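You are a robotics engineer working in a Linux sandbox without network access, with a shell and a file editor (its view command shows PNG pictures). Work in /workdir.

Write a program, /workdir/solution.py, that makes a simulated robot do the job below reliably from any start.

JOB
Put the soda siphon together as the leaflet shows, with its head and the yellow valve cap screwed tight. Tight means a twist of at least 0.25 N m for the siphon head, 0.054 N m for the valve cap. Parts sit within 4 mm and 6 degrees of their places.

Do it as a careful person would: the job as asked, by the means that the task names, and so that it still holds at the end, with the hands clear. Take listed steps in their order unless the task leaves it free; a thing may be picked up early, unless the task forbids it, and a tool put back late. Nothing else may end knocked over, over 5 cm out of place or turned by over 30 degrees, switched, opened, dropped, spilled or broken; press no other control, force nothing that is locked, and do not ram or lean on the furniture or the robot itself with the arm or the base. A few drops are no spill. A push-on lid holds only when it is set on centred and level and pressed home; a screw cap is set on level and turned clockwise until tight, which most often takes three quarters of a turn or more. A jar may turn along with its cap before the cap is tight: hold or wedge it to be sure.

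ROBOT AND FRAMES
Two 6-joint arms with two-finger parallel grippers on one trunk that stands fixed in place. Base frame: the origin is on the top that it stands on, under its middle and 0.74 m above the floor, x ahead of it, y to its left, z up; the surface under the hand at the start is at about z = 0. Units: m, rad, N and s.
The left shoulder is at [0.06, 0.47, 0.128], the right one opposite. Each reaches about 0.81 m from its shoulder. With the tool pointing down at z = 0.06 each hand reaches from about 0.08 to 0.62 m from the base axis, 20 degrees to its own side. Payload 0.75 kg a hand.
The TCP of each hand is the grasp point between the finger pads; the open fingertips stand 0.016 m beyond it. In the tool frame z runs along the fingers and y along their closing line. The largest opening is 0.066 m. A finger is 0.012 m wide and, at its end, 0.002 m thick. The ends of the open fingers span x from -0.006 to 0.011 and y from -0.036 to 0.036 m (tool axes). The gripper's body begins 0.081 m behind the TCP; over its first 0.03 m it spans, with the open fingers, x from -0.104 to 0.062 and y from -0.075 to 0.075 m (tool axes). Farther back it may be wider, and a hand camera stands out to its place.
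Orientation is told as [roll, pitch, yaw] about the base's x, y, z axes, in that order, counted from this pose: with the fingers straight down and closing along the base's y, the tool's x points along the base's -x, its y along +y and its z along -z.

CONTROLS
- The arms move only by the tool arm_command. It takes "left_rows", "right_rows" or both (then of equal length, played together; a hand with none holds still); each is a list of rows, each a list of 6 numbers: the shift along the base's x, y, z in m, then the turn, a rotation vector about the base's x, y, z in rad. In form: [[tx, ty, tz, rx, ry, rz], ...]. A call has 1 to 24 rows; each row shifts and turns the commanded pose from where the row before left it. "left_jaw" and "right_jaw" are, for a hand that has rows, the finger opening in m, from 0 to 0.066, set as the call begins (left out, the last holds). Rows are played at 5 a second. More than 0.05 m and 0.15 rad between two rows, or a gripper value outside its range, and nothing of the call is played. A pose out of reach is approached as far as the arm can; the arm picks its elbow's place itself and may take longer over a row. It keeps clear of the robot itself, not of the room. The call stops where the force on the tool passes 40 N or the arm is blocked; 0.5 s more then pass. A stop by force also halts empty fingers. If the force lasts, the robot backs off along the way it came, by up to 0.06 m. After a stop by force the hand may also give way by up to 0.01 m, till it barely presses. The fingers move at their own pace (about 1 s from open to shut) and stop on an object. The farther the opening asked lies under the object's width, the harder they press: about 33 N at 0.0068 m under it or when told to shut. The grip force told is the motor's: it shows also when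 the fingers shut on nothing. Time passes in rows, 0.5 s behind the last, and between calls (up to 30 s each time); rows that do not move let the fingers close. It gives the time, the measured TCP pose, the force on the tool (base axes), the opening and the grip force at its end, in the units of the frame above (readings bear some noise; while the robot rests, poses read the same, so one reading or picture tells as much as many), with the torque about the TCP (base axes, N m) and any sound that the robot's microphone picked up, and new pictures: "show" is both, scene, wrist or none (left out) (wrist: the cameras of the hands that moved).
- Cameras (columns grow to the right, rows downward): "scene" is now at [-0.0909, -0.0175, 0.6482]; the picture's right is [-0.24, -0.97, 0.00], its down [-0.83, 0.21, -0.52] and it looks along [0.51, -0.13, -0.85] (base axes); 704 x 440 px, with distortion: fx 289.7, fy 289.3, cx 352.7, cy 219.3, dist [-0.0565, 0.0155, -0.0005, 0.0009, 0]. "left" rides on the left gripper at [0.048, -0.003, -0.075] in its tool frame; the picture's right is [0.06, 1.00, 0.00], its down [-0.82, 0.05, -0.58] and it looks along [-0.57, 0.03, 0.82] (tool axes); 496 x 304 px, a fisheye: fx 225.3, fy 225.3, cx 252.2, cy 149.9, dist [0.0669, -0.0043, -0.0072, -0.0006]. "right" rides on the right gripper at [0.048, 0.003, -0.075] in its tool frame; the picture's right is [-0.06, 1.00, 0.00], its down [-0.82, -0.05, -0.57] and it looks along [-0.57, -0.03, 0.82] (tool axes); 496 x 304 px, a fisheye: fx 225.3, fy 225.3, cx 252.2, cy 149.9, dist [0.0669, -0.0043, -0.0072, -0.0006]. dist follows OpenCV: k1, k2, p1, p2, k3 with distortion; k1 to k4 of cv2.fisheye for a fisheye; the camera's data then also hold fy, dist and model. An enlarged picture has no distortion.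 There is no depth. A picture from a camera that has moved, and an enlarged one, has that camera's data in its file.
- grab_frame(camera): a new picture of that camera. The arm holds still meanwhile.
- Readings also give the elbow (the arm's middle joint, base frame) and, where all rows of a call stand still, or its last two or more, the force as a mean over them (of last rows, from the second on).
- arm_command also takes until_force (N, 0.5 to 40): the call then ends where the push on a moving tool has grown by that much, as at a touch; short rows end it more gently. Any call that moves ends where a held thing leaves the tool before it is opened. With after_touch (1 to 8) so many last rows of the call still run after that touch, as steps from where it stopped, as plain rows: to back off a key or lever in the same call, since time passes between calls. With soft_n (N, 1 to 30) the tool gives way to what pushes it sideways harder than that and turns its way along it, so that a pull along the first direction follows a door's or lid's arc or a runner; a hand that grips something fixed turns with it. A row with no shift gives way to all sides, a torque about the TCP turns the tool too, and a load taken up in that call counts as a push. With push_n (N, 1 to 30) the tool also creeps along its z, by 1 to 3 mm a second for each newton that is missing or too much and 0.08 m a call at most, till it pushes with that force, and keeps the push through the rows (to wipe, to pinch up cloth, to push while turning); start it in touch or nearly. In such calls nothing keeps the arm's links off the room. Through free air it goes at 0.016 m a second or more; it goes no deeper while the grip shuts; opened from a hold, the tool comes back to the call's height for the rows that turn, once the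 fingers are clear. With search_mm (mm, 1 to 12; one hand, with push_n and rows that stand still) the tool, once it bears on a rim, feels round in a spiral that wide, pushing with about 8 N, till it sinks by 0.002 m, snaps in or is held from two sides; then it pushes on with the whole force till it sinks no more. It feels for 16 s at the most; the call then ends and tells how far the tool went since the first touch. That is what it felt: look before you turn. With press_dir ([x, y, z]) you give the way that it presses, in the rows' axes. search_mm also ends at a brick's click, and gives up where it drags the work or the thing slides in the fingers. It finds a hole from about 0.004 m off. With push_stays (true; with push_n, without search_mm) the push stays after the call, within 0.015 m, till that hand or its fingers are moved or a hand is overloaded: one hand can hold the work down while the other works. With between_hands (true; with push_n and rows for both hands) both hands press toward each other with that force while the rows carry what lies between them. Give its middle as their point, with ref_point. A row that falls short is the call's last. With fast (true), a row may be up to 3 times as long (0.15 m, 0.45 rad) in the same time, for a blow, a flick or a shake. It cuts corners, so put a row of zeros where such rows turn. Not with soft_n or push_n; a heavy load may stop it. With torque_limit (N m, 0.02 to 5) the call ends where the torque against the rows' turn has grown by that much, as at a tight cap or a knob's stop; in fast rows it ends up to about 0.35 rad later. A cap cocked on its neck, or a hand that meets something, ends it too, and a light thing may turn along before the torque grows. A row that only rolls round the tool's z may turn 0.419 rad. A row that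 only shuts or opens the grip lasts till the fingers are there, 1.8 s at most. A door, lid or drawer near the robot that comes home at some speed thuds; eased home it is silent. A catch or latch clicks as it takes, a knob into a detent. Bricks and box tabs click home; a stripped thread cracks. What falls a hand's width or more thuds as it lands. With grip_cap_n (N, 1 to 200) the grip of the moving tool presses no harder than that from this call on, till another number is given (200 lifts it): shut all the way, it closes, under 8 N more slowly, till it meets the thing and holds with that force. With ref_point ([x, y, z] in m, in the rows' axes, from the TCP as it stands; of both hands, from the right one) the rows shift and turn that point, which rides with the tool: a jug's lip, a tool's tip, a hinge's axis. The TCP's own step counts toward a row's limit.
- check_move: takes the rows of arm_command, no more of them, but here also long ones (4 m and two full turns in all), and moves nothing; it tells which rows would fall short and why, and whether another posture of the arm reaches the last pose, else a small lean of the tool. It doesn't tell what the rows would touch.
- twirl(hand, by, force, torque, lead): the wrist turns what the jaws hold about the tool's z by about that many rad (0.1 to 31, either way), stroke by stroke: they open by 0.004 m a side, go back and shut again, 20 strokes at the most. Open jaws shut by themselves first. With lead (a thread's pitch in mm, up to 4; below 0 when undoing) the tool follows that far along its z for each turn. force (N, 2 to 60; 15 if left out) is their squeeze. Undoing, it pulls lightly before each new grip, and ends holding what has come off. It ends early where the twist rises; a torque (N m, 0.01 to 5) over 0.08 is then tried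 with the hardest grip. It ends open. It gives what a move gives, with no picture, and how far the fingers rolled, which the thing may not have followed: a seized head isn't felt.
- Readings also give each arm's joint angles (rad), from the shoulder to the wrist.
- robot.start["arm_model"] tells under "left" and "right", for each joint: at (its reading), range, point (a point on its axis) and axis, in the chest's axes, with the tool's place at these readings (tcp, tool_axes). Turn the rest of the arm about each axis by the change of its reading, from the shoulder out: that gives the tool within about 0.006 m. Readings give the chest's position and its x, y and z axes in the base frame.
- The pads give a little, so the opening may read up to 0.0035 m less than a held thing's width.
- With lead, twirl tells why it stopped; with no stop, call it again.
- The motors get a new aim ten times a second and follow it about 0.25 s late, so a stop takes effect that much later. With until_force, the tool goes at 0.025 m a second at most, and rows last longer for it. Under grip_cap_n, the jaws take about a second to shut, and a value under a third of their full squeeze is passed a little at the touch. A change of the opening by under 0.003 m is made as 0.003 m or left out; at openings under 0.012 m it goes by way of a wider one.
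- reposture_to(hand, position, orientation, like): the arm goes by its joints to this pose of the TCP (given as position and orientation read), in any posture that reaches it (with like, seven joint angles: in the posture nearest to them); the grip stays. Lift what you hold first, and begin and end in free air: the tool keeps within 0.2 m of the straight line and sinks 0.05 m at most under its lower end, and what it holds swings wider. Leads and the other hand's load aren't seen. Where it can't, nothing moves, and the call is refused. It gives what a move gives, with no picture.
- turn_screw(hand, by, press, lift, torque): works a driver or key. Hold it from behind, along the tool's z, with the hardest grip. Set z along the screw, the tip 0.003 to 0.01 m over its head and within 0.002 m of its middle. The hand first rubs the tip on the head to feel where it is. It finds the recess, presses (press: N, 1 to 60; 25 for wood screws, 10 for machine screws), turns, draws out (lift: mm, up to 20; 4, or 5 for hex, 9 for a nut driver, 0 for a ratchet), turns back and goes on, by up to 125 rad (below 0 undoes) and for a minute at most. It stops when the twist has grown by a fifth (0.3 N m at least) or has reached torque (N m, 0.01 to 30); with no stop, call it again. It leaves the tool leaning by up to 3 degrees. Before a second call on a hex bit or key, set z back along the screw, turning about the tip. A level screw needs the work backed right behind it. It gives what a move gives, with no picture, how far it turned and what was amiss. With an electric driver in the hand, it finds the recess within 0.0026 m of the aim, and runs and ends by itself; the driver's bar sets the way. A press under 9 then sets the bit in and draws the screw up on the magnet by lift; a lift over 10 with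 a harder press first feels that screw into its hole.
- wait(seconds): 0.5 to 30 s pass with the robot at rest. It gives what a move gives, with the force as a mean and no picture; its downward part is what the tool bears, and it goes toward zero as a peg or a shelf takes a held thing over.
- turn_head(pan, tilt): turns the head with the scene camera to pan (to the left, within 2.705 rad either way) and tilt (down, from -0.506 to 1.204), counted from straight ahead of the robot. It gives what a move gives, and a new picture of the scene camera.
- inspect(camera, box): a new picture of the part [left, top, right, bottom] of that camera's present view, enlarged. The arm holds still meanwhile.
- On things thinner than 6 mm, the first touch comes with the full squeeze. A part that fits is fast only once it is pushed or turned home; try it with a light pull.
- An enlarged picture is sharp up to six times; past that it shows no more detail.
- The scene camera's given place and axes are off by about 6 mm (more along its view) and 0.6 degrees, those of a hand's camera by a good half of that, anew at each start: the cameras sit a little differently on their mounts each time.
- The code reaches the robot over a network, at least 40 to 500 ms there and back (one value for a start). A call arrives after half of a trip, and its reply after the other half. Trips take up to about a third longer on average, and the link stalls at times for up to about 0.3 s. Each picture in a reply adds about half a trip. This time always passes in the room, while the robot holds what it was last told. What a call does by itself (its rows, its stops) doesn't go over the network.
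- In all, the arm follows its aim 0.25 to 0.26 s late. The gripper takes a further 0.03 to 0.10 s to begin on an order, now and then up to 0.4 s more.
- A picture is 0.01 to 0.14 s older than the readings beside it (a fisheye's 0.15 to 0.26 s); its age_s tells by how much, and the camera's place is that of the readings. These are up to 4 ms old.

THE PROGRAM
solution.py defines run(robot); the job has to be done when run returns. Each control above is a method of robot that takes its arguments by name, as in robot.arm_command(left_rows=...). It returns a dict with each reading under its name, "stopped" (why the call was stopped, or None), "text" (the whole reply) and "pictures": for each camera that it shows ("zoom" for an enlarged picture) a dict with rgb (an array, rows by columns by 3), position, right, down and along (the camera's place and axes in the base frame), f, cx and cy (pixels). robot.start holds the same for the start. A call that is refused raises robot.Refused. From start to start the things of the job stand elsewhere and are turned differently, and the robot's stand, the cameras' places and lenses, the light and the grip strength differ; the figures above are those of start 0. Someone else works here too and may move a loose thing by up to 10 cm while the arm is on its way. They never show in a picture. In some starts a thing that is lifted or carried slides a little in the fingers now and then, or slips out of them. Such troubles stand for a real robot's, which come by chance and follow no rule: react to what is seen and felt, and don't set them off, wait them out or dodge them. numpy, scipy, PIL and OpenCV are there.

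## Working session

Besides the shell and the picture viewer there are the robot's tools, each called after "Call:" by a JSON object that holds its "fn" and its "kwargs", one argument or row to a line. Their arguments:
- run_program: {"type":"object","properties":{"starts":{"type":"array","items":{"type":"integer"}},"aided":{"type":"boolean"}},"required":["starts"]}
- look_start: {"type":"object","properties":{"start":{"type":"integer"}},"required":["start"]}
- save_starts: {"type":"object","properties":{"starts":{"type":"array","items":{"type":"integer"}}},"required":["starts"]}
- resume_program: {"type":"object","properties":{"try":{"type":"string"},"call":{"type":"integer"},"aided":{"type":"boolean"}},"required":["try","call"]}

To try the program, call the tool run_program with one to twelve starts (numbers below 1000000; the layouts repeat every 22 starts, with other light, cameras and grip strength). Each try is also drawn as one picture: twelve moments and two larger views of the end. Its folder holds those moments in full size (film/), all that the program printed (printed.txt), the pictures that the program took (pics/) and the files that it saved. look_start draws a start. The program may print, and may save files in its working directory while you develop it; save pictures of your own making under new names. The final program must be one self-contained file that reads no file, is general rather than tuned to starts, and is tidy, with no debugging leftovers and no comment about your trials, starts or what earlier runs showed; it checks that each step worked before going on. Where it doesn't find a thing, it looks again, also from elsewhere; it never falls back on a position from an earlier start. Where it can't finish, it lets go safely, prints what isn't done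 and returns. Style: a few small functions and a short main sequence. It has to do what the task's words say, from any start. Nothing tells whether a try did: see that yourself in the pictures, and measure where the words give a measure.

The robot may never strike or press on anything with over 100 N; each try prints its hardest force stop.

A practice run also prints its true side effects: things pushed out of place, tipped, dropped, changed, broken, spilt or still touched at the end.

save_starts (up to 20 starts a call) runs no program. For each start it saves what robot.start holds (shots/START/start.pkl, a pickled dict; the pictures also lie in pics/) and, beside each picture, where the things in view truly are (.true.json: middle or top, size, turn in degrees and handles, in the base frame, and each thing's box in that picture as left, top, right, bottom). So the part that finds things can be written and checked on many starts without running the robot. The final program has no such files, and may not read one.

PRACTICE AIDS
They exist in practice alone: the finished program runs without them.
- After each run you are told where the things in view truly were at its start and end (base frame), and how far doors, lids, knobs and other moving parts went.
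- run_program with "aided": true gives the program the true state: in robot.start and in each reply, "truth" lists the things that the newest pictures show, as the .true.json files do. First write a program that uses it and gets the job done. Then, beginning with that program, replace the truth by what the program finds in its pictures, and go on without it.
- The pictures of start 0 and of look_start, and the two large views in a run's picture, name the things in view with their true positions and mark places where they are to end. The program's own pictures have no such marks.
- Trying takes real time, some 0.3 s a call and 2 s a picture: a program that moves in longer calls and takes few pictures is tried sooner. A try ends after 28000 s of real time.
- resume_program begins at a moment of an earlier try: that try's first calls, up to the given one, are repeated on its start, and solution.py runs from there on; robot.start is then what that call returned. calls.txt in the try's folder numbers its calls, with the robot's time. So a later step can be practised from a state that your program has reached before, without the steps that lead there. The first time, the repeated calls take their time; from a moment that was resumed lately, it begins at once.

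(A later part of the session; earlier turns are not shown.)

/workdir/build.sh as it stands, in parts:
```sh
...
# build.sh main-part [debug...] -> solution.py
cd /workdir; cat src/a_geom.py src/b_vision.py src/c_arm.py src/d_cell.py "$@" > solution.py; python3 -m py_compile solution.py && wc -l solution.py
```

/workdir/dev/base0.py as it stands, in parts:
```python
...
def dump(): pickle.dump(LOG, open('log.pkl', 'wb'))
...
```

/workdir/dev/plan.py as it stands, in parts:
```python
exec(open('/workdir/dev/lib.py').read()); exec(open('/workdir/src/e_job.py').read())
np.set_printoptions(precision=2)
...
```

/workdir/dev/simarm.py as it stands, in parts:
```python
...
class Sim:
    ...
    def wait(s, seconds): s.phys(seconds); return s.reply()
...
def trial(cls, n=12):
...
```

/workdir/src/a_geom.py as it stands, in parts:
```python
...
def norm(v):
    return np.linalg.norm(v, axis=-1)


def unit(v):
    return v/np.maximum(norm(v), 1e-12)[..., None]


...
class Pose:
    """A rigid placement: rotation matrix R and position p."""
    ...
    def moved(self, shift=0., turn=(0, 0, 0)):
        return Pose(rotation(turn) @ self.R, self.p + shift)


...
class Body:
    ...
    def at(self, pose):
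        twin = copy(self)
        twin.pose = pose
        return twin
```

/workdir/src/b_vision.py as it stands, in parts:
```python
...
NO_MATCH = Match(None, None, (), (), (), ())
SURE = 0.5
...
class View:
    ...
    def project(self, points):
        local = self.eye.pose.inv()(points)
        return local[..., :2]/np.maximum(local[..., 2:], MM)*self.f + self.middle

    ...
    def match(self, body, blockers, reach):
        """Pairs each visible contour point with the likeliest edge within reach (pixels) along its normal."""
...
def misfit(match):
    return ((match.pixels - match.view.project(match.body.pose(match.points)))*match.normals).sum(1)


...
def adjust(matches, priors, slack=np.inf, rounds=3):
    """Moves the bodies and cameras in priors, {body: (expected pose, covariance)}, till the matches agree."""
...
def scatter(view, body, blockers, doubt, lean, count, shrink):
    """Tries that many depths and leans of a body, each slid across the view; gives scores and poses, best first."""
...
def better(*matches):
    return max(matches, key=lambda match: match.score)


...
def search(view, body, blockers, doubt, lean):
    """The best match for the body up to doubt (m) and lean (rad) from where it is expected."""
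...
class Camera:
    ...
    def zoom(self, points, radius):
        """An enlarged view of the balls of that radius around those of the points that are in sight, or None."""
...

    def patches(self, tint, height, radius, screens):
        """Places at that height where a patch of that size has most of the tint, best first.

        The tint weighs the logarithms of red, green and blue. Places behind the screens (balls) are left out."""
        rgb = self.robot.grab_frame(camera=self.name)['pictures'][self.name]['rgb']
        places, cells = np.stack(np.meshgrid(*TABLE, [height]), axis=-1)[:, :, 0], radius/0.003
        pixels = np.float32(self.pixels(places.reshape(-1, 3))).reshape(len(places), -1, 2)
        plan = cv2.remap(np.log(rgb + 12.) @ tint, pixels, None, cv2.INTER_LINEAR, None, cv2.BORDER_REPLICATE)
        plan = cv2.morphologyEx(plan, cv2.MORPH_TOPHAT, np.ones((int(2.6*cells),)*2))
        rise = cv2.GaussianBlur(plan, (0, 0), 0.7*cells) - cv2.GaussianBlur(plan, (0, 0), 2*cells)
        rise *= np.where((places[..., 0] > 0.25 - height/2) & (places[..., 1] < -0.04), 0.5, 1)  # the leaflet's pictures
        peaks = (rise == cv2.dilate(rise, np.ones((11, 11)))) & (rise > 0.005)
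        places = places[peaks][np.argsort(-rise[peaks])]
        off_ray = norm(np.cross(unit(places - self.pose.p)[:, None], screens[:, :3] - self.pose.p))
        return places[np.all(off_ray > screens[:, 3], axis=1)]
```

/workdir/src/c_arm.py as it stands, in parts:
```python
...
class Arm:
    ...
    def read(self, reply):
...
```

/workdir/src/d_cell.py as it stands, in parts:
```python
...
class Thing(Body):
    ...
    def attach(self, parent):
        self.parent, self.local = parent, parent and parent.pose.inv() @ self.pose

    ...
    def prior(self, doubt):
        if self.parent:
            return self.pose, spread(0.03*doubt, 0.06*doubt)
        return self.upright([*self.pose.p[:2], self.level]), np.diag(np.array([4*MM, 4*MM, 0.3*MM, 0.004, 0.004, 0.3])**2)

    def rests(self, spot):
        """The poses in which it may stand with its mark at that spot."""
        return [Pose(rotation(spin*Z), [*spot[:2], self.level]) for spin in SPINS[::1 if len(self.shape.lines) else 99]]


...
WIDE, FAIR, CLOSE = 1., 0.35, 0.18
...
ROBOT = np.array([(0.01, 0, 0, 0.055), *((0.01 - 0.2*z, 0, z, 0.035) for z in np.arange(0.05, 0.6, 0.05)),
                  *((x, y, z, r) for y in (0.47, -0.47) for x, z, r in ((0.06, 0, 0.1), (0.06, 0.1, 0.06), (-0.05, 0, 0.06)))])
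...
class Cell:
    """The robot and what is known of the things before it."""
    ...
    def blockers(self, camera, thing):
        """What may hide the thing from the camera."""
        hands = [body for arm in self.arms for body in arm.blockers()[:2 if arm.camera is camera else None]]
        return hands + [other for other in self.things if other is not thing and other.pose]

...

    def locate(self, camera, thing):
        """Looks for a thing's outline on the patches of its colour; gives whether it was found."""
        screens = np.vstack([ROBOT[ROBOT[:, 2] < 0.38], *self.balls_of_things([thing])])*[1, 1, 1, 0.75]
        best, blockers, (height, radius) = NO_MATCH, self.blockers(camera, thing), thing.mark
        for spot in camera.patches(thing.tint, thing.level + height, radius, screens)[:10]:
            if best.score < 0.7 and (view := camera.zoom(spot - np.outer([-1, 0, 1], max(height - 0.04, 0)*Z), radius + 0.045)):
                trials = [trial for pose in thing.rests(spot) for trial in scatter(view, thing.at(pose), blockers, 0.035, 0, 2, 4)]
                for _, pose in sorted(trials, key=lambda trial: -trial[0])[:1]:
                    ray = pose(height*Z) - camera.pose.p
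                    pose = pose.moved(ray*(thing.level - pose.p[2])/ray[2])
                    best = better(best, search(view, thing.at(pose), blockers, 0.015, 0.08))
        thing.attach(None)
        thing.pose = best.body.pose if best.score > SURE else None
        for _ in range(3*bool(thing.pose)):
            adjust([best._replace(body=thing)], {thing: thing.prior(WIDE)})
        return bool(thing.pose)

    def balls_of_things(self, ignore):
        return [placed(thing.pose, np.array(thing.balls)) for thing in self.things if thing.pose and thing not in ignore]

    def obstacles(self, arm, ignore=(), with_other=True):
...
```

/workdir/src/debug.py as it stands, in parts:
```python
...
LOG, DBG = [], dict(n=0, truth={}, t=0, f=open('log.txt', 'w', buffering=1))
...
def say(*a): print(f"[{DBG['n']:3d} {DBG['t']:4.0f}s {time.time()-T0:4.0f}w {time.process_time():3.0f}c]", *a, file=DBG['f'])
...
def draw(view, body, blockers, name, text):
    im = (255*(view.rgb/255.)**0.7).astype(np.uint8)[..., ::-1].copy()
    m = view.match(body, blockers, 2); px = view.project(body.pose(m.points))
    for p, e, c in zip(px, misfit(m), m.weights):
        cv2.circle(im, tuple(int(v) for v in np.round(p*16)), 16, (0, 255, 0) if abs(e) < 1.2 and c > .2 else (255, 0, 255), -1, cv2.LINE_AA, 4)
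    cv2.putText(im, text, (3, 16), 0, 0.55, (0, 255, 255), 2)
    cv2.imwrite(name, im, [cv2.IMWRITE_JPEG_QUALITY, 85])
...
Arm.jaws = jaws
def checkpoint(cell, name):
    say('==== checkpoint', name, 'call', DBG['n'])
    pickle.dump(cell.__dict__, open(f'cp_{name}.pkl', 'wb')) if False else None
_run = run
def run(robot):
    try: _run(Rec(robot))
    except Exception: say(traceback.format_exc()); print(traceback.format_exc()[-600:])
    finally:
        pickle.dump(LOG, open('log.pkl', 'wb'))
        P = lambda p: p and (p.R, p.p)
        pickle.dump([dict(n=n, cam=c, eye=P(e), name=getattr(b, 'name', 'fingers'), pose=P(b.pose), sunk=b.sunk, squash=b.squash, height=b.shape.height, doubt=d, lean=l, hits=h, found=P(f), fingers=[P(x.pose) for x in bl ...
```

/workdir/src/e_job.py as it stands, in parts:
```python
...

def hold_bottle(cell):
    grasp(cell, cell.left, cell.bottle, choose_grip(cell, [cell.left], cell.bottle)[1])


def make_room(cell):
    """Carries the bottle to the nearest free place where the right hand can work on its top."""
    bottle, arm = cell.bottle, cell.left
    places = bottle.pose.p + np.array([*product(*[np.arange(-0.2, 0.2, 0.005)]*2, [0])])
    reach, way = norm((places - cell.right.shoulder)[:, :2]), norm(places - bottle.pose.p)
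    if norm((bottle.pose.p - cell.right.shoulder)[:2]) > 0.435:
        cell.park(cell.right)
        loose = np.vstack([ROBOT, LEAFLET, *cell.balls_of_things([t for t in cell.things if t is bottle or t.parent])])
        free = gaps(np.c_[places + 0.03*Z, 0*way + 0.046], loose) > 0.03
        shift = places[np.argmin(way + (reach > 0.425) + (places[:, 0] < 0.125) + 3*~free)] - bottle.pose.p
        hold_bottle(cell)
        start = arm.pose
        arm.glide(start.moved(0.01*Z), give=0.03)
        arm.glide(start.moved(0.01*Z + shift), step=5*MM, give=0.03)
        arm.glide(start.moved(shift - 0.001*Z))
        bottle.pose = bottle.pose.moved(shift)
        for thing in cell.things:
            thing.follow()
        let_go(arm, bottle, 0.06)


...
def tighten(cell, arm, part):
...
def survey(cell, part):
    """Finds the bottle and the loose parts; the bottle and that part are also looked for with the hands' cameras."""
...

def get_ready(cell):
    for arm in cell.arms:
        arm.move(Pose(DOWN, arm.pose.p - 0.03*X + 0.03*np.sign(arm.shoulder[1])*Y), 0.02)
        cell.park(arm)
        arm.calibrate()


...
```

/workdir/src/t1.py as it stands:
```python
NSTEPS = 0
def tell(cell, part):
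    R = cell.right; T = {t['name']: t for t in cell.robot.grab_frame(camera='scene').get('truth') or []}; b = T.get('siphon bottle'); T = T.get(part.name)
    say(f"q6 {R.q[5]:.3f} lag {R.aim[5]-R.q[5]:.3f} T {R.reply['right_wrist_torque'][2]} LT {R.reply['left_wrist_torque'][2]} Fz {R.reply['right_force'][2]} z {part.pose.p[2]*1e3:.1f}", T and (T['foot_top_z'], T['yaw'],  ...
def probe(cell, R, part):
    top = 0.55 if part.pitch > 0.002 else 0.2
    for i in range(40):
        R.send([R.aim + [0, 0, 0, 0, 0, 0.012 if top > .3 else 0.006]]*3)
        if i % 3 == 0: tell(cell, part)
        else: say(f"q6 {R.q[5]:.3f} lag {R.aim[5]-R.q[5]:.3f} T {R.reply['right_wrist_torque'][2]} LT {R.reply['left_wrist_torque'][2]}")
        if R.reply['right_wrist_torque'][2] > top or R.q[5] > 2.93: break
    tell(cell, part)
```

```bash
cd /workdir && for d in runs/018_*; do echo == $d; cut -c1-260 $d/log.txt | grep -v "^  \|^Traceback" | tail -22; done
```

```text
== runs/018_start11
[  2    3s    3w   0c] left move by [-30.  30.   0.] to [270. 500. 326.] err [0.2 0.7 0.8] [0.  0.5 0. ] q [ 0.14 -0.42  1.65  0.    1.92  0.14] w 0.0659
[  3    6s    4w   0c] left move by [ -1. -50. -57.] to [270. 450. 270.] err [0.1 1.  0.9] [-0.1 -0.4  0. ] q [-0.08 -0.42  1.84 -0.01  1.81 -0.08] w 0.0659
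[  4    8s    5w   0c] left jaws 0.03 {} -> 0.03 0.0
[  6   10s    7w   1c] left jaws 0.066 {} -> 0.0659 0.1
[  8   13s    9w   1c] right move by [-30. -30.   0.] to [ 250. -248.  324.] err [-0.4 -0.7  2.8] [-0.1 -0.1  0.2] q [ 0.86 -0.18  1.44 -0.    1.88  0.86] w 0.0659
[ 10   19s   13w   1c] right move by [ -29. -201.    4.] to [ 220. -450.  330.] err [0.1 0.2 0.4] [ 0.5  0.2 -0.2] q [ 0.1  -0.52  1.71  0.02  2.05  0.11] w 0.0659
[ 11   21s   14w   1c] right jaws 0.03 {} -> 0.03 0.1
[ 13   23s   16w   1c] right jaws 0.066 {} -> 0.0659 0.1
[ 16   23s   19w   1c]   locate s.bot 88/260 d4.6 (array([189., -59., 111.]), -98) (array([194., -68., 111.]), -94.0)
[ 18   23s   20w   1c]   locate s.sle 79/214 d1.0 (array([ 71., 244.,  34.]), -94) (array([ 75., 234.,  34.]), -88.0)
[ 20   23s   22w   2c]   locate s.rin 92/168 d0.8 (array([ 74., 174.,  35.]), -90) (array([ 77., 164.,  35.]), -88.0)
[ 23   23s   25w   2c]   locate s.tub 0/0 d-1.0, s.tub 77/162 d2.2 (array([ 76., 103., 108.]), -83) (array([ 79.,  95., 108.]), -88.0)
[ 26   23s   30w   4c] Traceback (most recent call last):
ValueError: matmul: Input operand 1 has a mismatch in its core dimension 0, with gufunc signature (n?,k),(k,m?)->(n?,m?) (size 3 is different from 0)

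== runs/018_start118
[  2    4s    3w   0c] left move by [-30.  30.  -0.] to [270. 501. 327.] err [ 0.3 -1.6 -0.1] [ 0.2  0.2 -0.1] q [ 0.13 -0.43  1.66  0.    1.92  0.14] w 0.066
[  3    7s    5w   0c] left move by [ -0. -49. -57.] to [270. 450. 270.] err [-1.5  1.5  1.4] [-0.1 -0.4  0.1] q [-0.08 -0.42  1.85 -0.01  1.81 -0.08] w 0.066
[  4    9s    6w   0c] left jaws 0.03 {} -> 0.0299 0.1
[  6   12s    8w   1c] left jaws 0.066 {} -> 0.066 0.0
[  8   15s   11w   1c] right move by [-30. -30.  -0.] to [ 218. -367.  380.] err [ 1.3 -0.4  0.9] [-0.3  0.4  0. ] q [ 0.57 -0.41  1.45 -0.    2.12  0.57] w 0.066
[  9   20s   13w   1c] right move by [  0. -82. -51.] to [ 220. -450.  330.] err [-1.7 -0.2 -0.3] [ 0.6 -0.2  0.1] q [ 0.1  -0.53  1.72  0.02  2.05  0.11] w 0.066
[ 10   22s   14w   1c] right jaws 0.03 {} -> 0.0299 0.0
[ 12   25s   16w   1c] right jaws 0.066 {} -> 0.066 0.1
[ 15   25s   20w   1c]   locate s.bot 80/259 d15.5 (array([120., -60., 111.]), -104) (array([122., -70., 111.]), -63.0)
[ 26   25s   38w   7c]   locate s.sle 60/190 d10.5, s.sle 24/211 d1.8, s.sle 4/241 d2.4, s.sle 3/229 d3.8, s.sle 5/102 d6.2, s.sle 23/235 d4.7, s.sle 12/213 d1.1, s.sle 6/191 d7.6, s.sle 34/182 d7.4, s.sle 16/232 d2.1 (array([182., 200.,  33.]), -80) (array([1
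[ 28   25s   40w   7c]   locate s.rin 85/157 d12.2 (array([154., 137.,  35.]), -79) (array([156., 130.,  35.]), -113.0)
[ 35   25s   51w  10c]   locate s.tub 8/143 d7.9, s.tub 6/45 d2.0, s.tub 64/157 d11.1, s.tub 20/228 d11.6, s.tub 10/198 d8.9, s.tub 74/164 d9.6 (array([126.,  72., 108.]), -76) (array([128.,  66., 108.]), -113.0)
[ 39   25s   59w  13c]   locate s.hea 12/351 d2.9, s.hea 12/307 d3.2, s.hea 77/330 d14.1 (array([  32., -202.,   35.]), -59) (array([  31., -217.,   36.]), -61.0)
[ 41   25s   61w  14c]   locate s.cap 73/69 d1.5 (array([ -12., -291.,    9.]), -82) (array([ -13., -309.,    9.]), -82.0)
[ 42   54s   62w  14c] left jaws 0.066 {} -> 0.066 0.0
[ 43   58s   64w  14c] left move by [ 4.  0. 48.] to [272. 451. 319.] err [-0.9  0.1 -0. ] [0.  0.3 0. ] q [-0.08 -0.38  1.65 -0.01  1.97 -0.09] w 0.066
[ 44   60s   65w  14c] left move by [ -1.  -1. -49.] to [270. 450. 270.] err [ 2.3 -0.4 -1. ] [-0.   0.2 -0.1] q [-0.09 -0.41  1.84 -0.01  1.81 -0.09] w 0.066
== runs/018_start13
[  2    4s    3w   0c] left move by [-30.  30.  -0.] to [238. 142. 297.] err [-0.8  1.9  6.8] [-0.2 -0.2 -0.2] q [-1.07  0.07  1.23  0.    1.84 -1.07] w 0.0659
[  4   12s    8w   0c] left move by [ 33. 306. -34.] to [270. 450. 270.] err [ 0.5 -1.2 -1.5] [-0.2  0.3  0.3] q [-0.09 -0.41  1.85 -0.01  1.81 -0.09] w 0.0659
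[  5   14s    9w   0c] left jaws 0.03 {} -> 0.03 0.0
[  7   17s   11w   1c] left jaws 0.066 {} -> 0.0659 0.1
[  9   20s   13w   1c] right move by [-30. -30.   0.] to [ 228. -163.  298.] err [-1.5 -2.   5.2] [ 0.3 -0.3  0.2] q [ 1.07 -0.01  1.34 -0.    1.81  1.07] w 0.0659
[ 11   28s   18w   1c] right move by [  -6. -285.   27.] to [ 220. -450.  330.] err [ 0.6 -0.1  0.5] [ 0.2  0.4 -0.1] q [ 0.11 -0.52  1.71  0.02  2.06  0.11] w 0.0659
[ 12   30s   19w   1c] right jaws 0.03 {} -> 0.03 0.1
[ 14   32s   21w   1c] right jaws 0.066 {} -> 0.0659 0.0
[ 17   32s   24w   1c]   locate s.bot 89/259 d5.5 (array([207.,   1., 111.]), -87) (array([204.,  -1., 111.]), -122.0)
[ 19   32s   27w   2c]   locate s.sle 77/211 d7.2 (array([160., 254.,  33.]), -95) (array([159., 250.,  34.]), -127.0)
[ 30   32s   43w   7c]   locate s.rin 58/167 d5.3, s.rin 59/100 d11.0, s.rin 68/62 d2.7, s.rin 11/166 d1.8, s.rin 16/191 d0.4, s.rin 8/169 d1.0, s.rin 15/179 d1.5, s.rin 0/0 d-1.0, s.rin 7/159 d8.2, s.rin 8/154 d12.1 (array([170., 263.,  35.]), -85) (array([11
[ 40   32s   58w  12c]   locate s.tub 66/176 d5.1, s.tub 9/133 d2.9, s.tub 13/223 d6.7, s.tub 0/0 d-1.0, s.tub 14/193 d7.7, s.tub 12/160 d2.2, s.tub 4/155 d9.7, s.tub 5/180 d1.5, s.tub 7/194 d9.3 (array([ 74., 142., 108.]), -100) (array([ 74., 139., 108.]), -1
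[ 42   32s   60w  12c] Traceback (most recent call last):
ValueError: matmul: Input operand 1 has a mismatch in its core dimension 0, with gufunc signature (n?,k),(k,m?)->(n?,m?) (size 3 is different from 0)

== runs/018_start4
[  2    3s    3w   0c] left move by [-30.  30.   0.] to [248. 116. 297.] err [-1.2  2.2  7. ] [-0.1 -0.1 -0. ] q [-1.08  0.18  1.08  0.    1.88 -1.08] w 0.066
[  4   12s    7w   0c] left move by [ 24. 331. -34.] to [270. 450. 270.] err [ 1.5 -0.6 -1.3] [-0.4  0.5 -0.1] q [-0.08 -0.41  1.84 -0.02  1.81 -0.08] w 0.066
[  5   14s    8w   0c] left jaws 0.03 {} -> 0.03 0.0
[  7   16s   10w   1c] left jaws 0.066 {} -> 0.066 0.1
[  9   18s   13w   1c] right move by [-30. -30.  -0.] to [ 228. -161.  298.] err [-0.5 -1.   4.8] [-0.   0.1 -0. ] q [1.07 0.   1.32 0.   1.82 1.07] w 0.066
[ 11   26s   17w   1c] right move by [  -8. -288.   28.] to [ 220. -450.  330.] err [ 0.1 -0.2  0.4] [0.5 0.1 0.1] q [ 0.1  -0.52  1.71  0.02  2.05  0.11] w 0.066
[ 12   28s   18w   1c] right jaws 0.03 {} -> 0.03 0.1
[ 14   30s   20w   1c] right jaws 0.066 {} -> 0.066 0.2
[ 17   30s   23w   1c]   locate s.bot 92/257 d3.8 (array([135., -46., 111.]), -82) (array([141., -37., 111.]), -110.0)
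[ 19   30s   25w   2c]   locate s.sle 95/212 d4.0 (array([157., 249.,  34.]), -97) (array([162., 261.,  34.]), -73.0)
[ 21   30s   27w   2c]   locate s.rin 94/159 d4.3 (array([177., 183.,  35.]), -97) (array([182., 194.,  35.]), -73.0)
[ 23   30s   29w   2c]   locate s.tub 82/164 d5.9 (array([196., 116., 108.]), -80) (array([203., 127., 108.]), -73.0)
[ 28   30s   38w   6c]   locate s.hea 6/318 d5.7, s.hea 8/366 d11.0, s.hea 14/370 d3.9, s.hea 87/298 d1.1 (array([ 118., -153.,   35.]), -84) (array([ 123., -144.,   36.]), -84.0)
[ 30   30s   40w   6c]   locate s.cap 90/74 d1.9 (array([  10., -313.,    9.]), -92) (array([  17., -304.,    9.]), -53.0)
[ 31   38s   40w   6c] left jaws 0.066 {} -> 0.066 0.1
[ 32   40s   42w   6c] left move by [ 4.  0. 48.] to [274. 450. 317.] err [-2.6  0.3  1.4] [-0.  -0.5  0.1] q [-0.08 -0.38  1.65 -0.02  1.97 -0.08] w 0.066
[ 33   43s   43w   6c] left move by [ -2.   0. -48.] to [270. 450. 270.] err [ 1.9  0.3 -1. ] [ 0.1  0.5 -0.1] q [-0.09 -0.4   1.84 -0.01  1.81 -0.09] w 0.066
```

```bash
cd /workdir && grep locate runs/018_start13/log.txt | cut -c200-420; grep locate runs/018_start118/log.txt | cut -c200-420; cat dev/sh.py; ls runs/018_start13/o0*; python3 dev/sh.py 4 380 runs/018_start13/o019*.jpg runs/018_start13/o02[1-3]*.jpg runs/018_start13/o032*.jpg runs/018_start118/o017*.jpg runs/018_start118/o028* runs/018_start118/o032*
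```

```text
s.rin 8/154 d12.1 (array([170., 263.,  35.]), -85) (array([116., 195.,  35.]), -127.0)
ray([ 74., 142., 108.]), -100) (array([ 74., 139., 108.]), -127.0)





 s.sle 16/232 d2.1 (array([182., 200.,  33.]), -80) (array([183., 194.,  34.]), -113.0)

8.]), -113.0)


import sys,cv2,numpy as np
cols,size=int(sys.argv[1]),int(sys.argv[2]); ims=[cv2.imread(f) for f in sys.argv[3:]]
W=np.zeros((size*((len(ims)+cols-1)//cols),size*cols,3),np.uint8)
for k,i in enumerate(ims):
    s=size/max(i.shape[:2]); i=cv2.resize(i,None,fx=s,fy=s,interpolation=cv2.INTER_AREA)[:size,:size]; W[k//cols*size:,k%cols*size:][:i.shape[0],:i.shape[1]]=i
cv2.imwrite('/workdir/v/m.png',W)
runs/018_start13/o006_left_fingers.jpg
runs/018_start13/o008_left_fingers.jpg
runs/018_start13/o013_right_fingers.jpg
runs/018_start13/o015_right_fingers.jpg
runs/018_start13/o017_scene_bottle.jpg
runs/018_start13/o019_scene_sleeve.jpg
runs/018_start13/o021_scene_ring.jpg
runs/018_start13/o022_scene_ring.jpg
runs/018_start13/o023_scene_ring.jpg
runs/018_start13/o024_scene_ring.jpg
runs/018_start13/o025_scene_ring.jpg
runs/018_start13/o026_scene_ring.jpg
runs/018_start13/o027_scene_ring.jpg
runs/018_start13/o028_scene_ring.jpg
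runs/018_start13/o029_scene_ring.jpg
runs/018_start13/o030_scene_ring.jpg
runs/018_start13/o032_scene_tube.jpg
runs/018_start13/o033_scene_tube.jpg
runs/018_start13/o034_scene_tube.jpg
runs/018_start13/o035_scene_tube.jpg
runs/018_start13/o036_scene_tube.jpg
runs/018_start13/o037_scene_tube.jpg
runs/018_start13/o038_scene_tube.jpg
runs/018_start13/o039_scene_tube.jpg
runs/018_start13/o040_scene_tube.jpg
```

View /workdir/v/m.png

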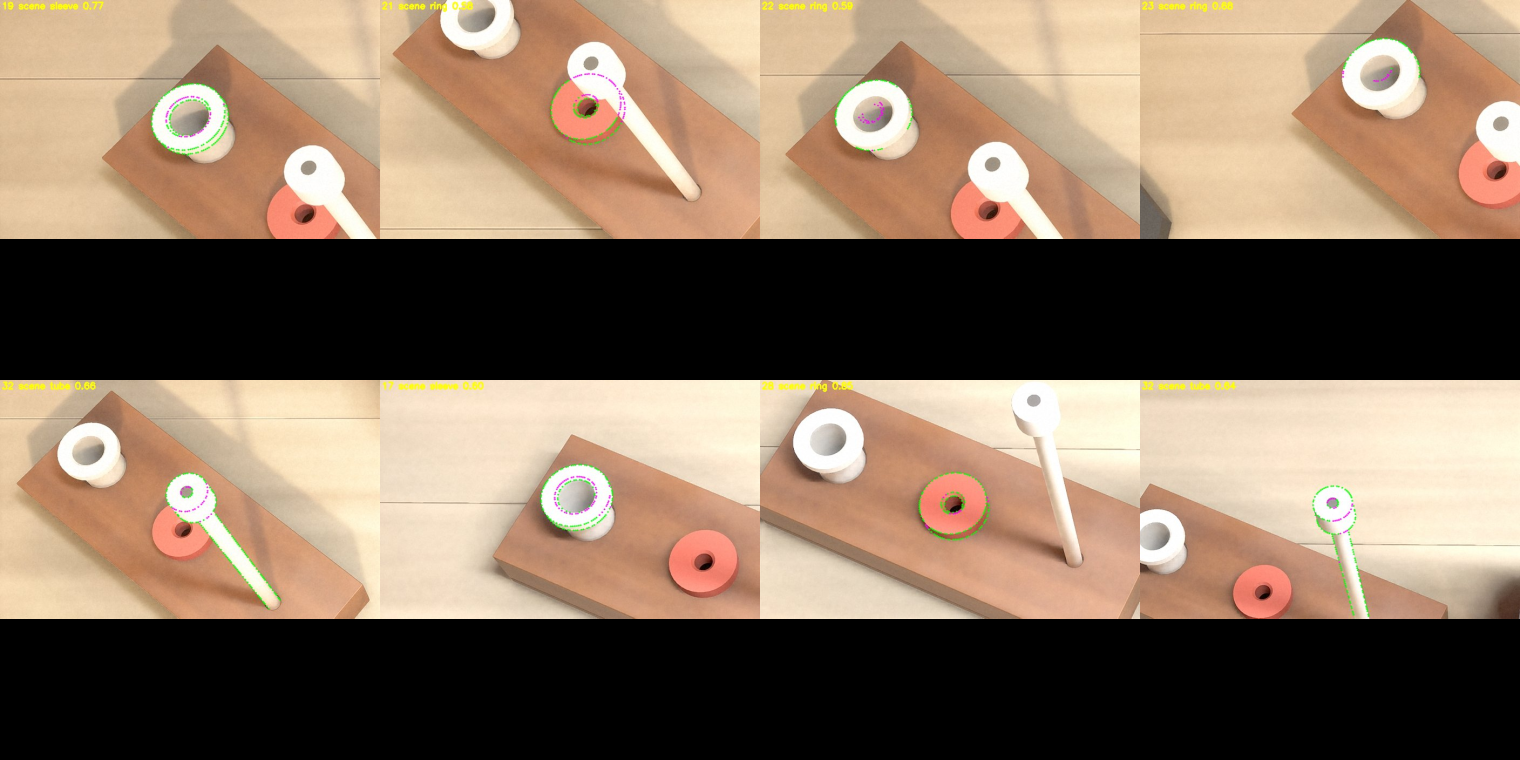

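```bash
cd /workdir && for d in runs/018_* runs/016_*; do echo $d $(stat -c %y $d/o006* | cut -c12-19) $(stat -c %y $d/log.txt | cut -c12-19) $(stat -c %y $d/film.png | cut -c12-19); done; head -8 runs/018_start4/calls.txt | cut -c1-200; tail -3 runs/018_start4/calls.txt | cut -c1-200; cat src/t2.py; ps aux --sort=-%cpu | head -5 | cut -c1-200
```

```text
runs/018_start11 02:10:12 00:00:00
runs/018_start118 02:10:46 00:00:00
runs/018_start13 02:09:53 02:10:44 00:00:00
runs/018_start4 02:09:52 02:10:26 00:00:00
runs/016_start3 01:20:04 00:00:00
runs/016_start5 01:51:48 00:00:00
1 1.2 s turn_head
2 3.2 s arm_command
3 8.6 s arm_command
4 11.6 s arm_command
5 13.6 s arm_command
6 13.6 s inspect
7 15.8 s arm_command
8 15.8 s inspect
31 37.5 s arm_command
32 40.5 s arm_command
33 42.6 s arm_command
def run(robot):
    cell = Cell(robot); L = cell.left
    L.move(Pose(DOWN, L.pose.p - 0.03*X + 0.03*Y), 0.02)
    cell.travel(L, Pose(tool_axes(-1.45, 0.7), [0.09, -0.03, 0.33]))
    def row(x=0, y=0, z=0, rx=0): return [x*1e-3, y*1e-3, z*1e-3, rx, 0, 0]
    kinds = dict(A=lambda s, a: ([row(1.5*s)], {}), rot=lambda s, a: ([row(1.5*s, rx=0.01*a)], {}), tinyrot=lambda s, a: ([row(1.5*s, rx=0.0005*a)], {}),
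                 small=lambda s, a: ([row(0.5*s)], {}), y3=lambda s, a: ([row(1.5*s, 3*a)], {}), z3=lambda s, a: ([row(1.5*s, 0, 3*a)], {}),
                 until=lambda s, a: ([row(1.5*s)], dict(until_force=30)), big=lambda s, a: ([row(4*s)], {}), A2=lambda s, a: ([row(1.5*s)], {}))
    s = 1
    for name, kind in kinds.items():
        robot.arm_command(left_rows=[row(5*s)]); xs, c = [], 0
        for i in range(30):
            rows, k = kind(s, (-1)**i); c += rows[0][0]
            r = robot.arm_command(left_rows=rows, **k)
            xs.append((r['left_position'][0] - c)*1e3)
        xs = np.array(xs); xs -= np.polyval(np.polyfit(range(30), xs, 1), range(30))
        say(name, xs.round(1), 'sd', xs.std().round(2), 'step sd', np.diff(xs).std().round(2))
        s = -s
USER       PID %CPU %MEM    VSZ   RSS TTY      STAT START   TIME COMMAND
root         1  0.2  0.3  65412 13360 ?        S<Ll Dec30   0:28 /process_api --firecracker-init --addr 0.0.0.0:2024 --max-ws-buffer-size 32768 --block-local-connections --log-vsock-port 5002 --contro
root      3794  0.1  0.0      0     0 ?        I    02:02   0:00 [kdamond.0]
root      3193  0.0  0.0      0     0 ?        I    00:50   0:00 [kworker/1:2-events]stat: cannot statx 'runs/018_start11/o006*': No such file or directory
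stat: cannot statx 'runs/018_start118/o006*': No such file or directory
stat: cannot statx 'runs/016_start3/o006*': No such file or directory
stat: cannot statx 'runs/016_start5/o006*': No such file or directory
```

```bash
cd /workdir && python3 - <<'E'
import re
def sub(f,a,b,c=1):
    s=open(f).read(); assert a in s,(f,a); open(f,'w').write(s.replace(a,b,c))
sub('src/b_vision.py','''    def patches(self, tint, height, radius, screens):
        """Places at that height where a patch of that size has most of the tint, best first.

        The tint weighs the logarithms of red, green and blue. Places behind the screens (balls) are left out."""''','''    def screened(self, point, screens):
        """Whether the line of sight to a point passes through one of the screens (balls)."""
        return np.any(norm(np.cross(unit(point - self.pose.p), screens[:, :3] - self.pose.p)) < screens[:, 3])

    def patches(self, tint, height, radius):
        """Places at that height where a patch of that size has most of the tint, best first.

        The tint weighs the logarithms of red, green and blue."""''')
sub('src/b_vision.py','''        places = places[peaks][np.argsort(-rise[peaks])]
        off_ray = norm(np.cross(unit(places - self.pose.p)[:, None], screens[:, :3] - self.pose.p))
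        return places[np.all(off_ray > screens[:, 3], axis=1)]
''','''        return places[peaks][np.argsort(-rise[peaks])]
''')
s=open('src/d_cell.py').read()
a=s.index('    def locate('); b=s.index('    def balls_of_things')
s=s[:a]+'''    def locate(self, camera, thing):
        """Looks for a thing's outline on the patches of its colour; gives whether it was found."""
        screens = np.vstack([ROBOT[ROBOT[:, 2] < 0.38], *self.balls_of_things([thing])])*[1, 1, 1, 0.6]
        best, blockers, (height, radius) = NO_MATCH, self.blockers(camera, thing), thing.mark
        spots = camera.patches(thing.tint, thing.level + height, radius)
        for spot in [spot for spot in spots if not camera.screened(spot, screens)][:10]:
            if best.score < 0.6 and (view := camera.zoom(spot - np.outer([-1, 0, 1], max(height - 0.04, 0)*Z), radius + 0.045)):
                trials = [trial for pose in thing.rests(spot) for trial in scatter(view, thing.at(pose), blockers, 0.035, 0, 2, 4)]
                for _, pose in sorted(trials, key=lambda trial: -trial[0])[:1]:
                    ray = pose(height*Z) - camera.pose.p
                    pose = pose.moved(ray*(thing.level - pose.p[2])/ray[2])
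                    if not camera.screened(pose(height*Z), screens):
                        best = better(best, search(view, thing.at(pose), blockers, 0.015, 0.08))
        thing.attach(None)
        thing.pose = best.body.pose if best.score > SURE else None
        for _ in range(3*bool(thing.pose)):
            adjust([best._replace(body=thing)], {thing: thing.prior(WIDE)})
        return bool(thing.pose)

'''+s[b:]
open('src/d_cell.py','w').write(s)
sub('src/e_job.py','''    for thing in cell.things:
        if thing.parent in cell.arms or''','''    for thing in sorted(cell.things, key=lambda thing: -thing.level - thing.shape.height):
        if thing.parent in cell.arms or''')
sub('src/debug.py','''    m = view.match(body, blockers, 2); px = view.project(body.pose(m.points))
    for p, e, c in zip(px, misfit(m), m.weights):''','''    m = view.match(body, blockers, 2)
    for p, e, c in zip(view.project(body.pose(m.points)), misfit(m), m.weights) if m.body else ():''')
sub('src/debug.py','''def checkpoint(cell, name):
    say('==== checkpoint', name, 'call', DBG['n'])
    pickle.dump(cell.__dict__, open(f'cp_{name}.pkl', 'wb')) if False else None
''','''def checkpoint(cell, name):
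    say('==== checkpoint', name, 'call', DBG['n'])
    P = lambda p: p and (p.R.tolist(), p.p.tolist()); N = lambda o: o and getattr(o, 'name', None) or o and o.side
    S = dict(n=DBG['n'], scene=P(cell.scene.pose), arms=[dict(offset=a.offset.tolist(), aim=a.aim.tolist(), mount=P(a.mount), load=N(a.load)) for a in cell.arms],
             things=[dict(pose=P(t.pose), local=P(t.local), parent=N(t.parent), sunk=t.sunk, squash=t.squash.tolist()) for t in cell.things])
    open(f'cp_{DBG["n"]}_{name.split()[-1]}.txt', 'w').write(repr(S))
def restore(robot, S):
    robot.start = dict(robot.wait(seconds=.5), pictures={c: robot.grab_frame(camera=c)['pictures'][c] for c in ('left', 'right')})
    cell = Cell(robot); P = lambda p: p and Pose(*p); cell.scene.pose = P(S['scene'])
    N = {None: None, 'left': cell.left, 'right': cell.right, **{t.name: t for t in cell.things}}
    for t, s in zip(cell.things, S['things']): t.pose, t.local, t.parent, t.sunk, t.squash = P(s['pose']), P(s['local']), N[s['parent']], s['sunk'], np.array(s['squash'])
    for a, s in zip(cell.arms, S['arms']):
        a.offset, a.aim, a.mount, a.load = np.array(s['offset']), np.array(s['aim']), P(s['mount']), N[s['load']]; a.read(robot.start)
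    DBG['n'] += S['n']
    return cell
''')
sub('src/e_job.py','''    cell = Cell(robot)
    bottle, sleeve''','''    cell = restore(robot, STATE) if STATE else Cell(robot)
    bottle, sleeve''')
sub('src/e_job.py','''    get_ready(cell)
    survey(cell, sleeve)
    for step, part, below in steps[:NSTEPS]:
        say('=====', part.name)
''','''    if not STATE:
        get_ready(cell)
        survey(cell, sleeve)
    for step, part, below in steps[STEPS]:
        checkpoint(cell, part.name)
''')
sub('src/e_job.py','''    hold_bottle(cell)
    tighten(cell, arm, part)''','''    hold_bottle(cell)
    checkpoint(cell, 'held')
    tighten(cell, arm, part)''')
sub('src/t1.py','NSTEPS = 0','STATE, STEPS = None, slice(0, 5)')
E
./build.sh src/e_job.py src/t1.py src/debug.py
```

```text
1222 solution.py
```

Call:
{"fn": "run_program", "kwargs": {
  "starts": [13,5],
  "aided": true
}}

```text
start 13: the program ran to its end; ended at 1392 s after 799 calls; force stops 0; side effects: siphon valve cap is still touched; picture: runs/019_start13/film.png
truly, at the start (base frame, m): siphon bottle middle [0.204, -0.001, 0.111], turned -122.0 degrees; neck sleeve middle [0.159, 0.25, 0.034], turned -127.0 degrees; sealing ring middle [0.116, 0.195, 0.035], turned -127.0 degrees; riser tube middle [0.074, 0.139, 0.108], turned -127.0 degrees; siphon head middle [0.185, -0.209, 0.036], turned -50.0 degrees; valve cap middle [0.119, -0.331, 0.009], turned -61.0 degrees; leaflet middle [0.394, -0.349, 0.133], turned -80.0 degrees; drying block middle [0.116, 0.195, 0.017], turned -127.0 degrees
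truly, at the end (base frame, m): siphon bottle middle [0.164, -0.062, 0.111], turned -140.0 degrees; neck sleeve middle [0.164, -0.061, 0.199], turned -52.0 degrees; sealing ring middle [0.164, -0.061, 0.228], turned -39.0 degrees; riser tube middle [0.165, -0.061, 0.147], turned -174.0 degrees; siphon head middle [0.163, -0.063, 0.241], turned -64.0 degrees; valve cap middle [0.225, -0.447, 0.32], turned -146.0 degrees; leaflet middle [0.394, -0.349, 0.133], turned -80.0 degrees; drying block middle [0.117, 0.195, 0.017], turned -127.0 degrees
Setback: the siphon head does not sit in its place
Setback: no camera shows the valve cap over the siphon head
Setback: no camera shows the valve cap over the siphon head
Setback: no camera shows the valve cap over the siphon head

start 5: the program ran to its end; ended at 859 s after 511 calls; force stops 0; side effects: none; picture: runs/019_start5/film.png
truly, at the start (base frame, m): siphon bottle middle [0.198, -0.095, 0.111], turned -124.0 degrees; neck sleeve middle [0.135, 0.242, 0.034], turned -94.0 degrees; sealing ring middle [0.13, 0.172, 0.035], turned -94.0 degrees; riser tube middle [0.126, 0.102, 0.108], turned -94.0 degrees; siphon head middle [0.027, -0.153, 0.036], turned -83.0 degrees; valve cap middle [0.185, -0.261, 0.009], turned -126.0 degrees; leaflet middle [0.41, -0.347, 0.133], turned -86.0 degrees; drying block middle [0.13, 0.172, 0.017], turned -94.0 degrees
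truly, at the end (base frame, m): siphon bottle middle [0.198, -0.095, 0.111], turned -123.0 degrees; neck sleeve middle [0.197, -0.095, 0.2], turned -91.0 degrees; sealing ring middle [0.197, -0.094, 0.228], turned -75.0 degrees; riser tube middle [0.197, -0.094, 0.147], turned -110.0 degrees; siphon head middle [0.027, -0.153, 0.036], turned -83.0 degrees; valve cap middle [0.185, -0.261, 0.009], turned -126.0 degrees; leaflet middle [0.41, -0.347, 0.133], turned -86.0 degrees; drying block middle [0.13, 0.174, 0.017], turned -94.0 degrees
Setback: the sealing ring does not sit in its place
Setback: the riser tube does not sit in its place
Setback: the fingers missed the riser tube
Setback: the fingers missed the riser tube
```

```bash
cd /workdir; grep -n "checkpoint\|SETBACK\|!!" runs/019_start5/log.txt | cut -c1-250; echo; grep -n "checkpoint\|SETBACK\|!!" runs/019_start13/log.txt | cut -c1-250
```

```text
15:[ 33   35s   51w   7c] ==== checkpoint neck sleeve call 33
44:[131  198s  197w  18c] ==== checkpoint sealing ring call 131
71:[224  364s  397w  40c] SETBACK the sealing ring does not sit in its place
108:[307  514s  534w  51c] ==== checkpoint riser tube call 307
141:[425  686s  795w  66c] SETBACK the riser tube does not sit in its place
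161:[463  764s  837w  69c] SETBACK the fingers missed the riser tube
181:[504  836s  879w  72c] SETBACK the fingers missed the riser tube

15:[ 31   32s   42w   6c] ==== checkpoint neck sleeve call 31
43:[117  168s  181w  24c] ==== checkpoint sealing ring call 117
70:[186  284s  299w  37c] ==== checkpoint riser tube call 186
103:[311  449s  554w  60c] ==== checkpoint siphon head call 311
155:[467  700s  875w  85c] ==== checkpoint held call 467
180:[528  872s 1269w  86c]    !! arm_command stopped in row 9 (right hand): the torque grew by the amount asked; the commanded pose is now the measured one ['stopped in row 9 (right hand): the torque grew by the amount asked; the commanded pose is no
212:[570  921s 1372w  92c] SETBACK the siphon head does not sit in its place
241:[636 1049s 1490w 100c] ==== checkpoint held call 636
242:[637 1050s 1492w 100c]    !! arm_command stopped in row 3 (right hand): the torque grew by the amount asked; the commanded pose is now the measured one ['stopped in row 3 (right hand): the torque grew by the amount asked; the commanded pose is no
289:[699 1122s 1637w 105c] ==== checkpoint valve cap call 699
307:[745 1216s 1696w 112c] SETBACK no camera shows the valve cap over the siphon head
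319:[768 1286s 1753w 118c] SETBACK no camera shows the valve cap over the siphon head
331:[791 1356s 1810w 123c] SETBACK no camera shows the valve cap over the siphon head
```

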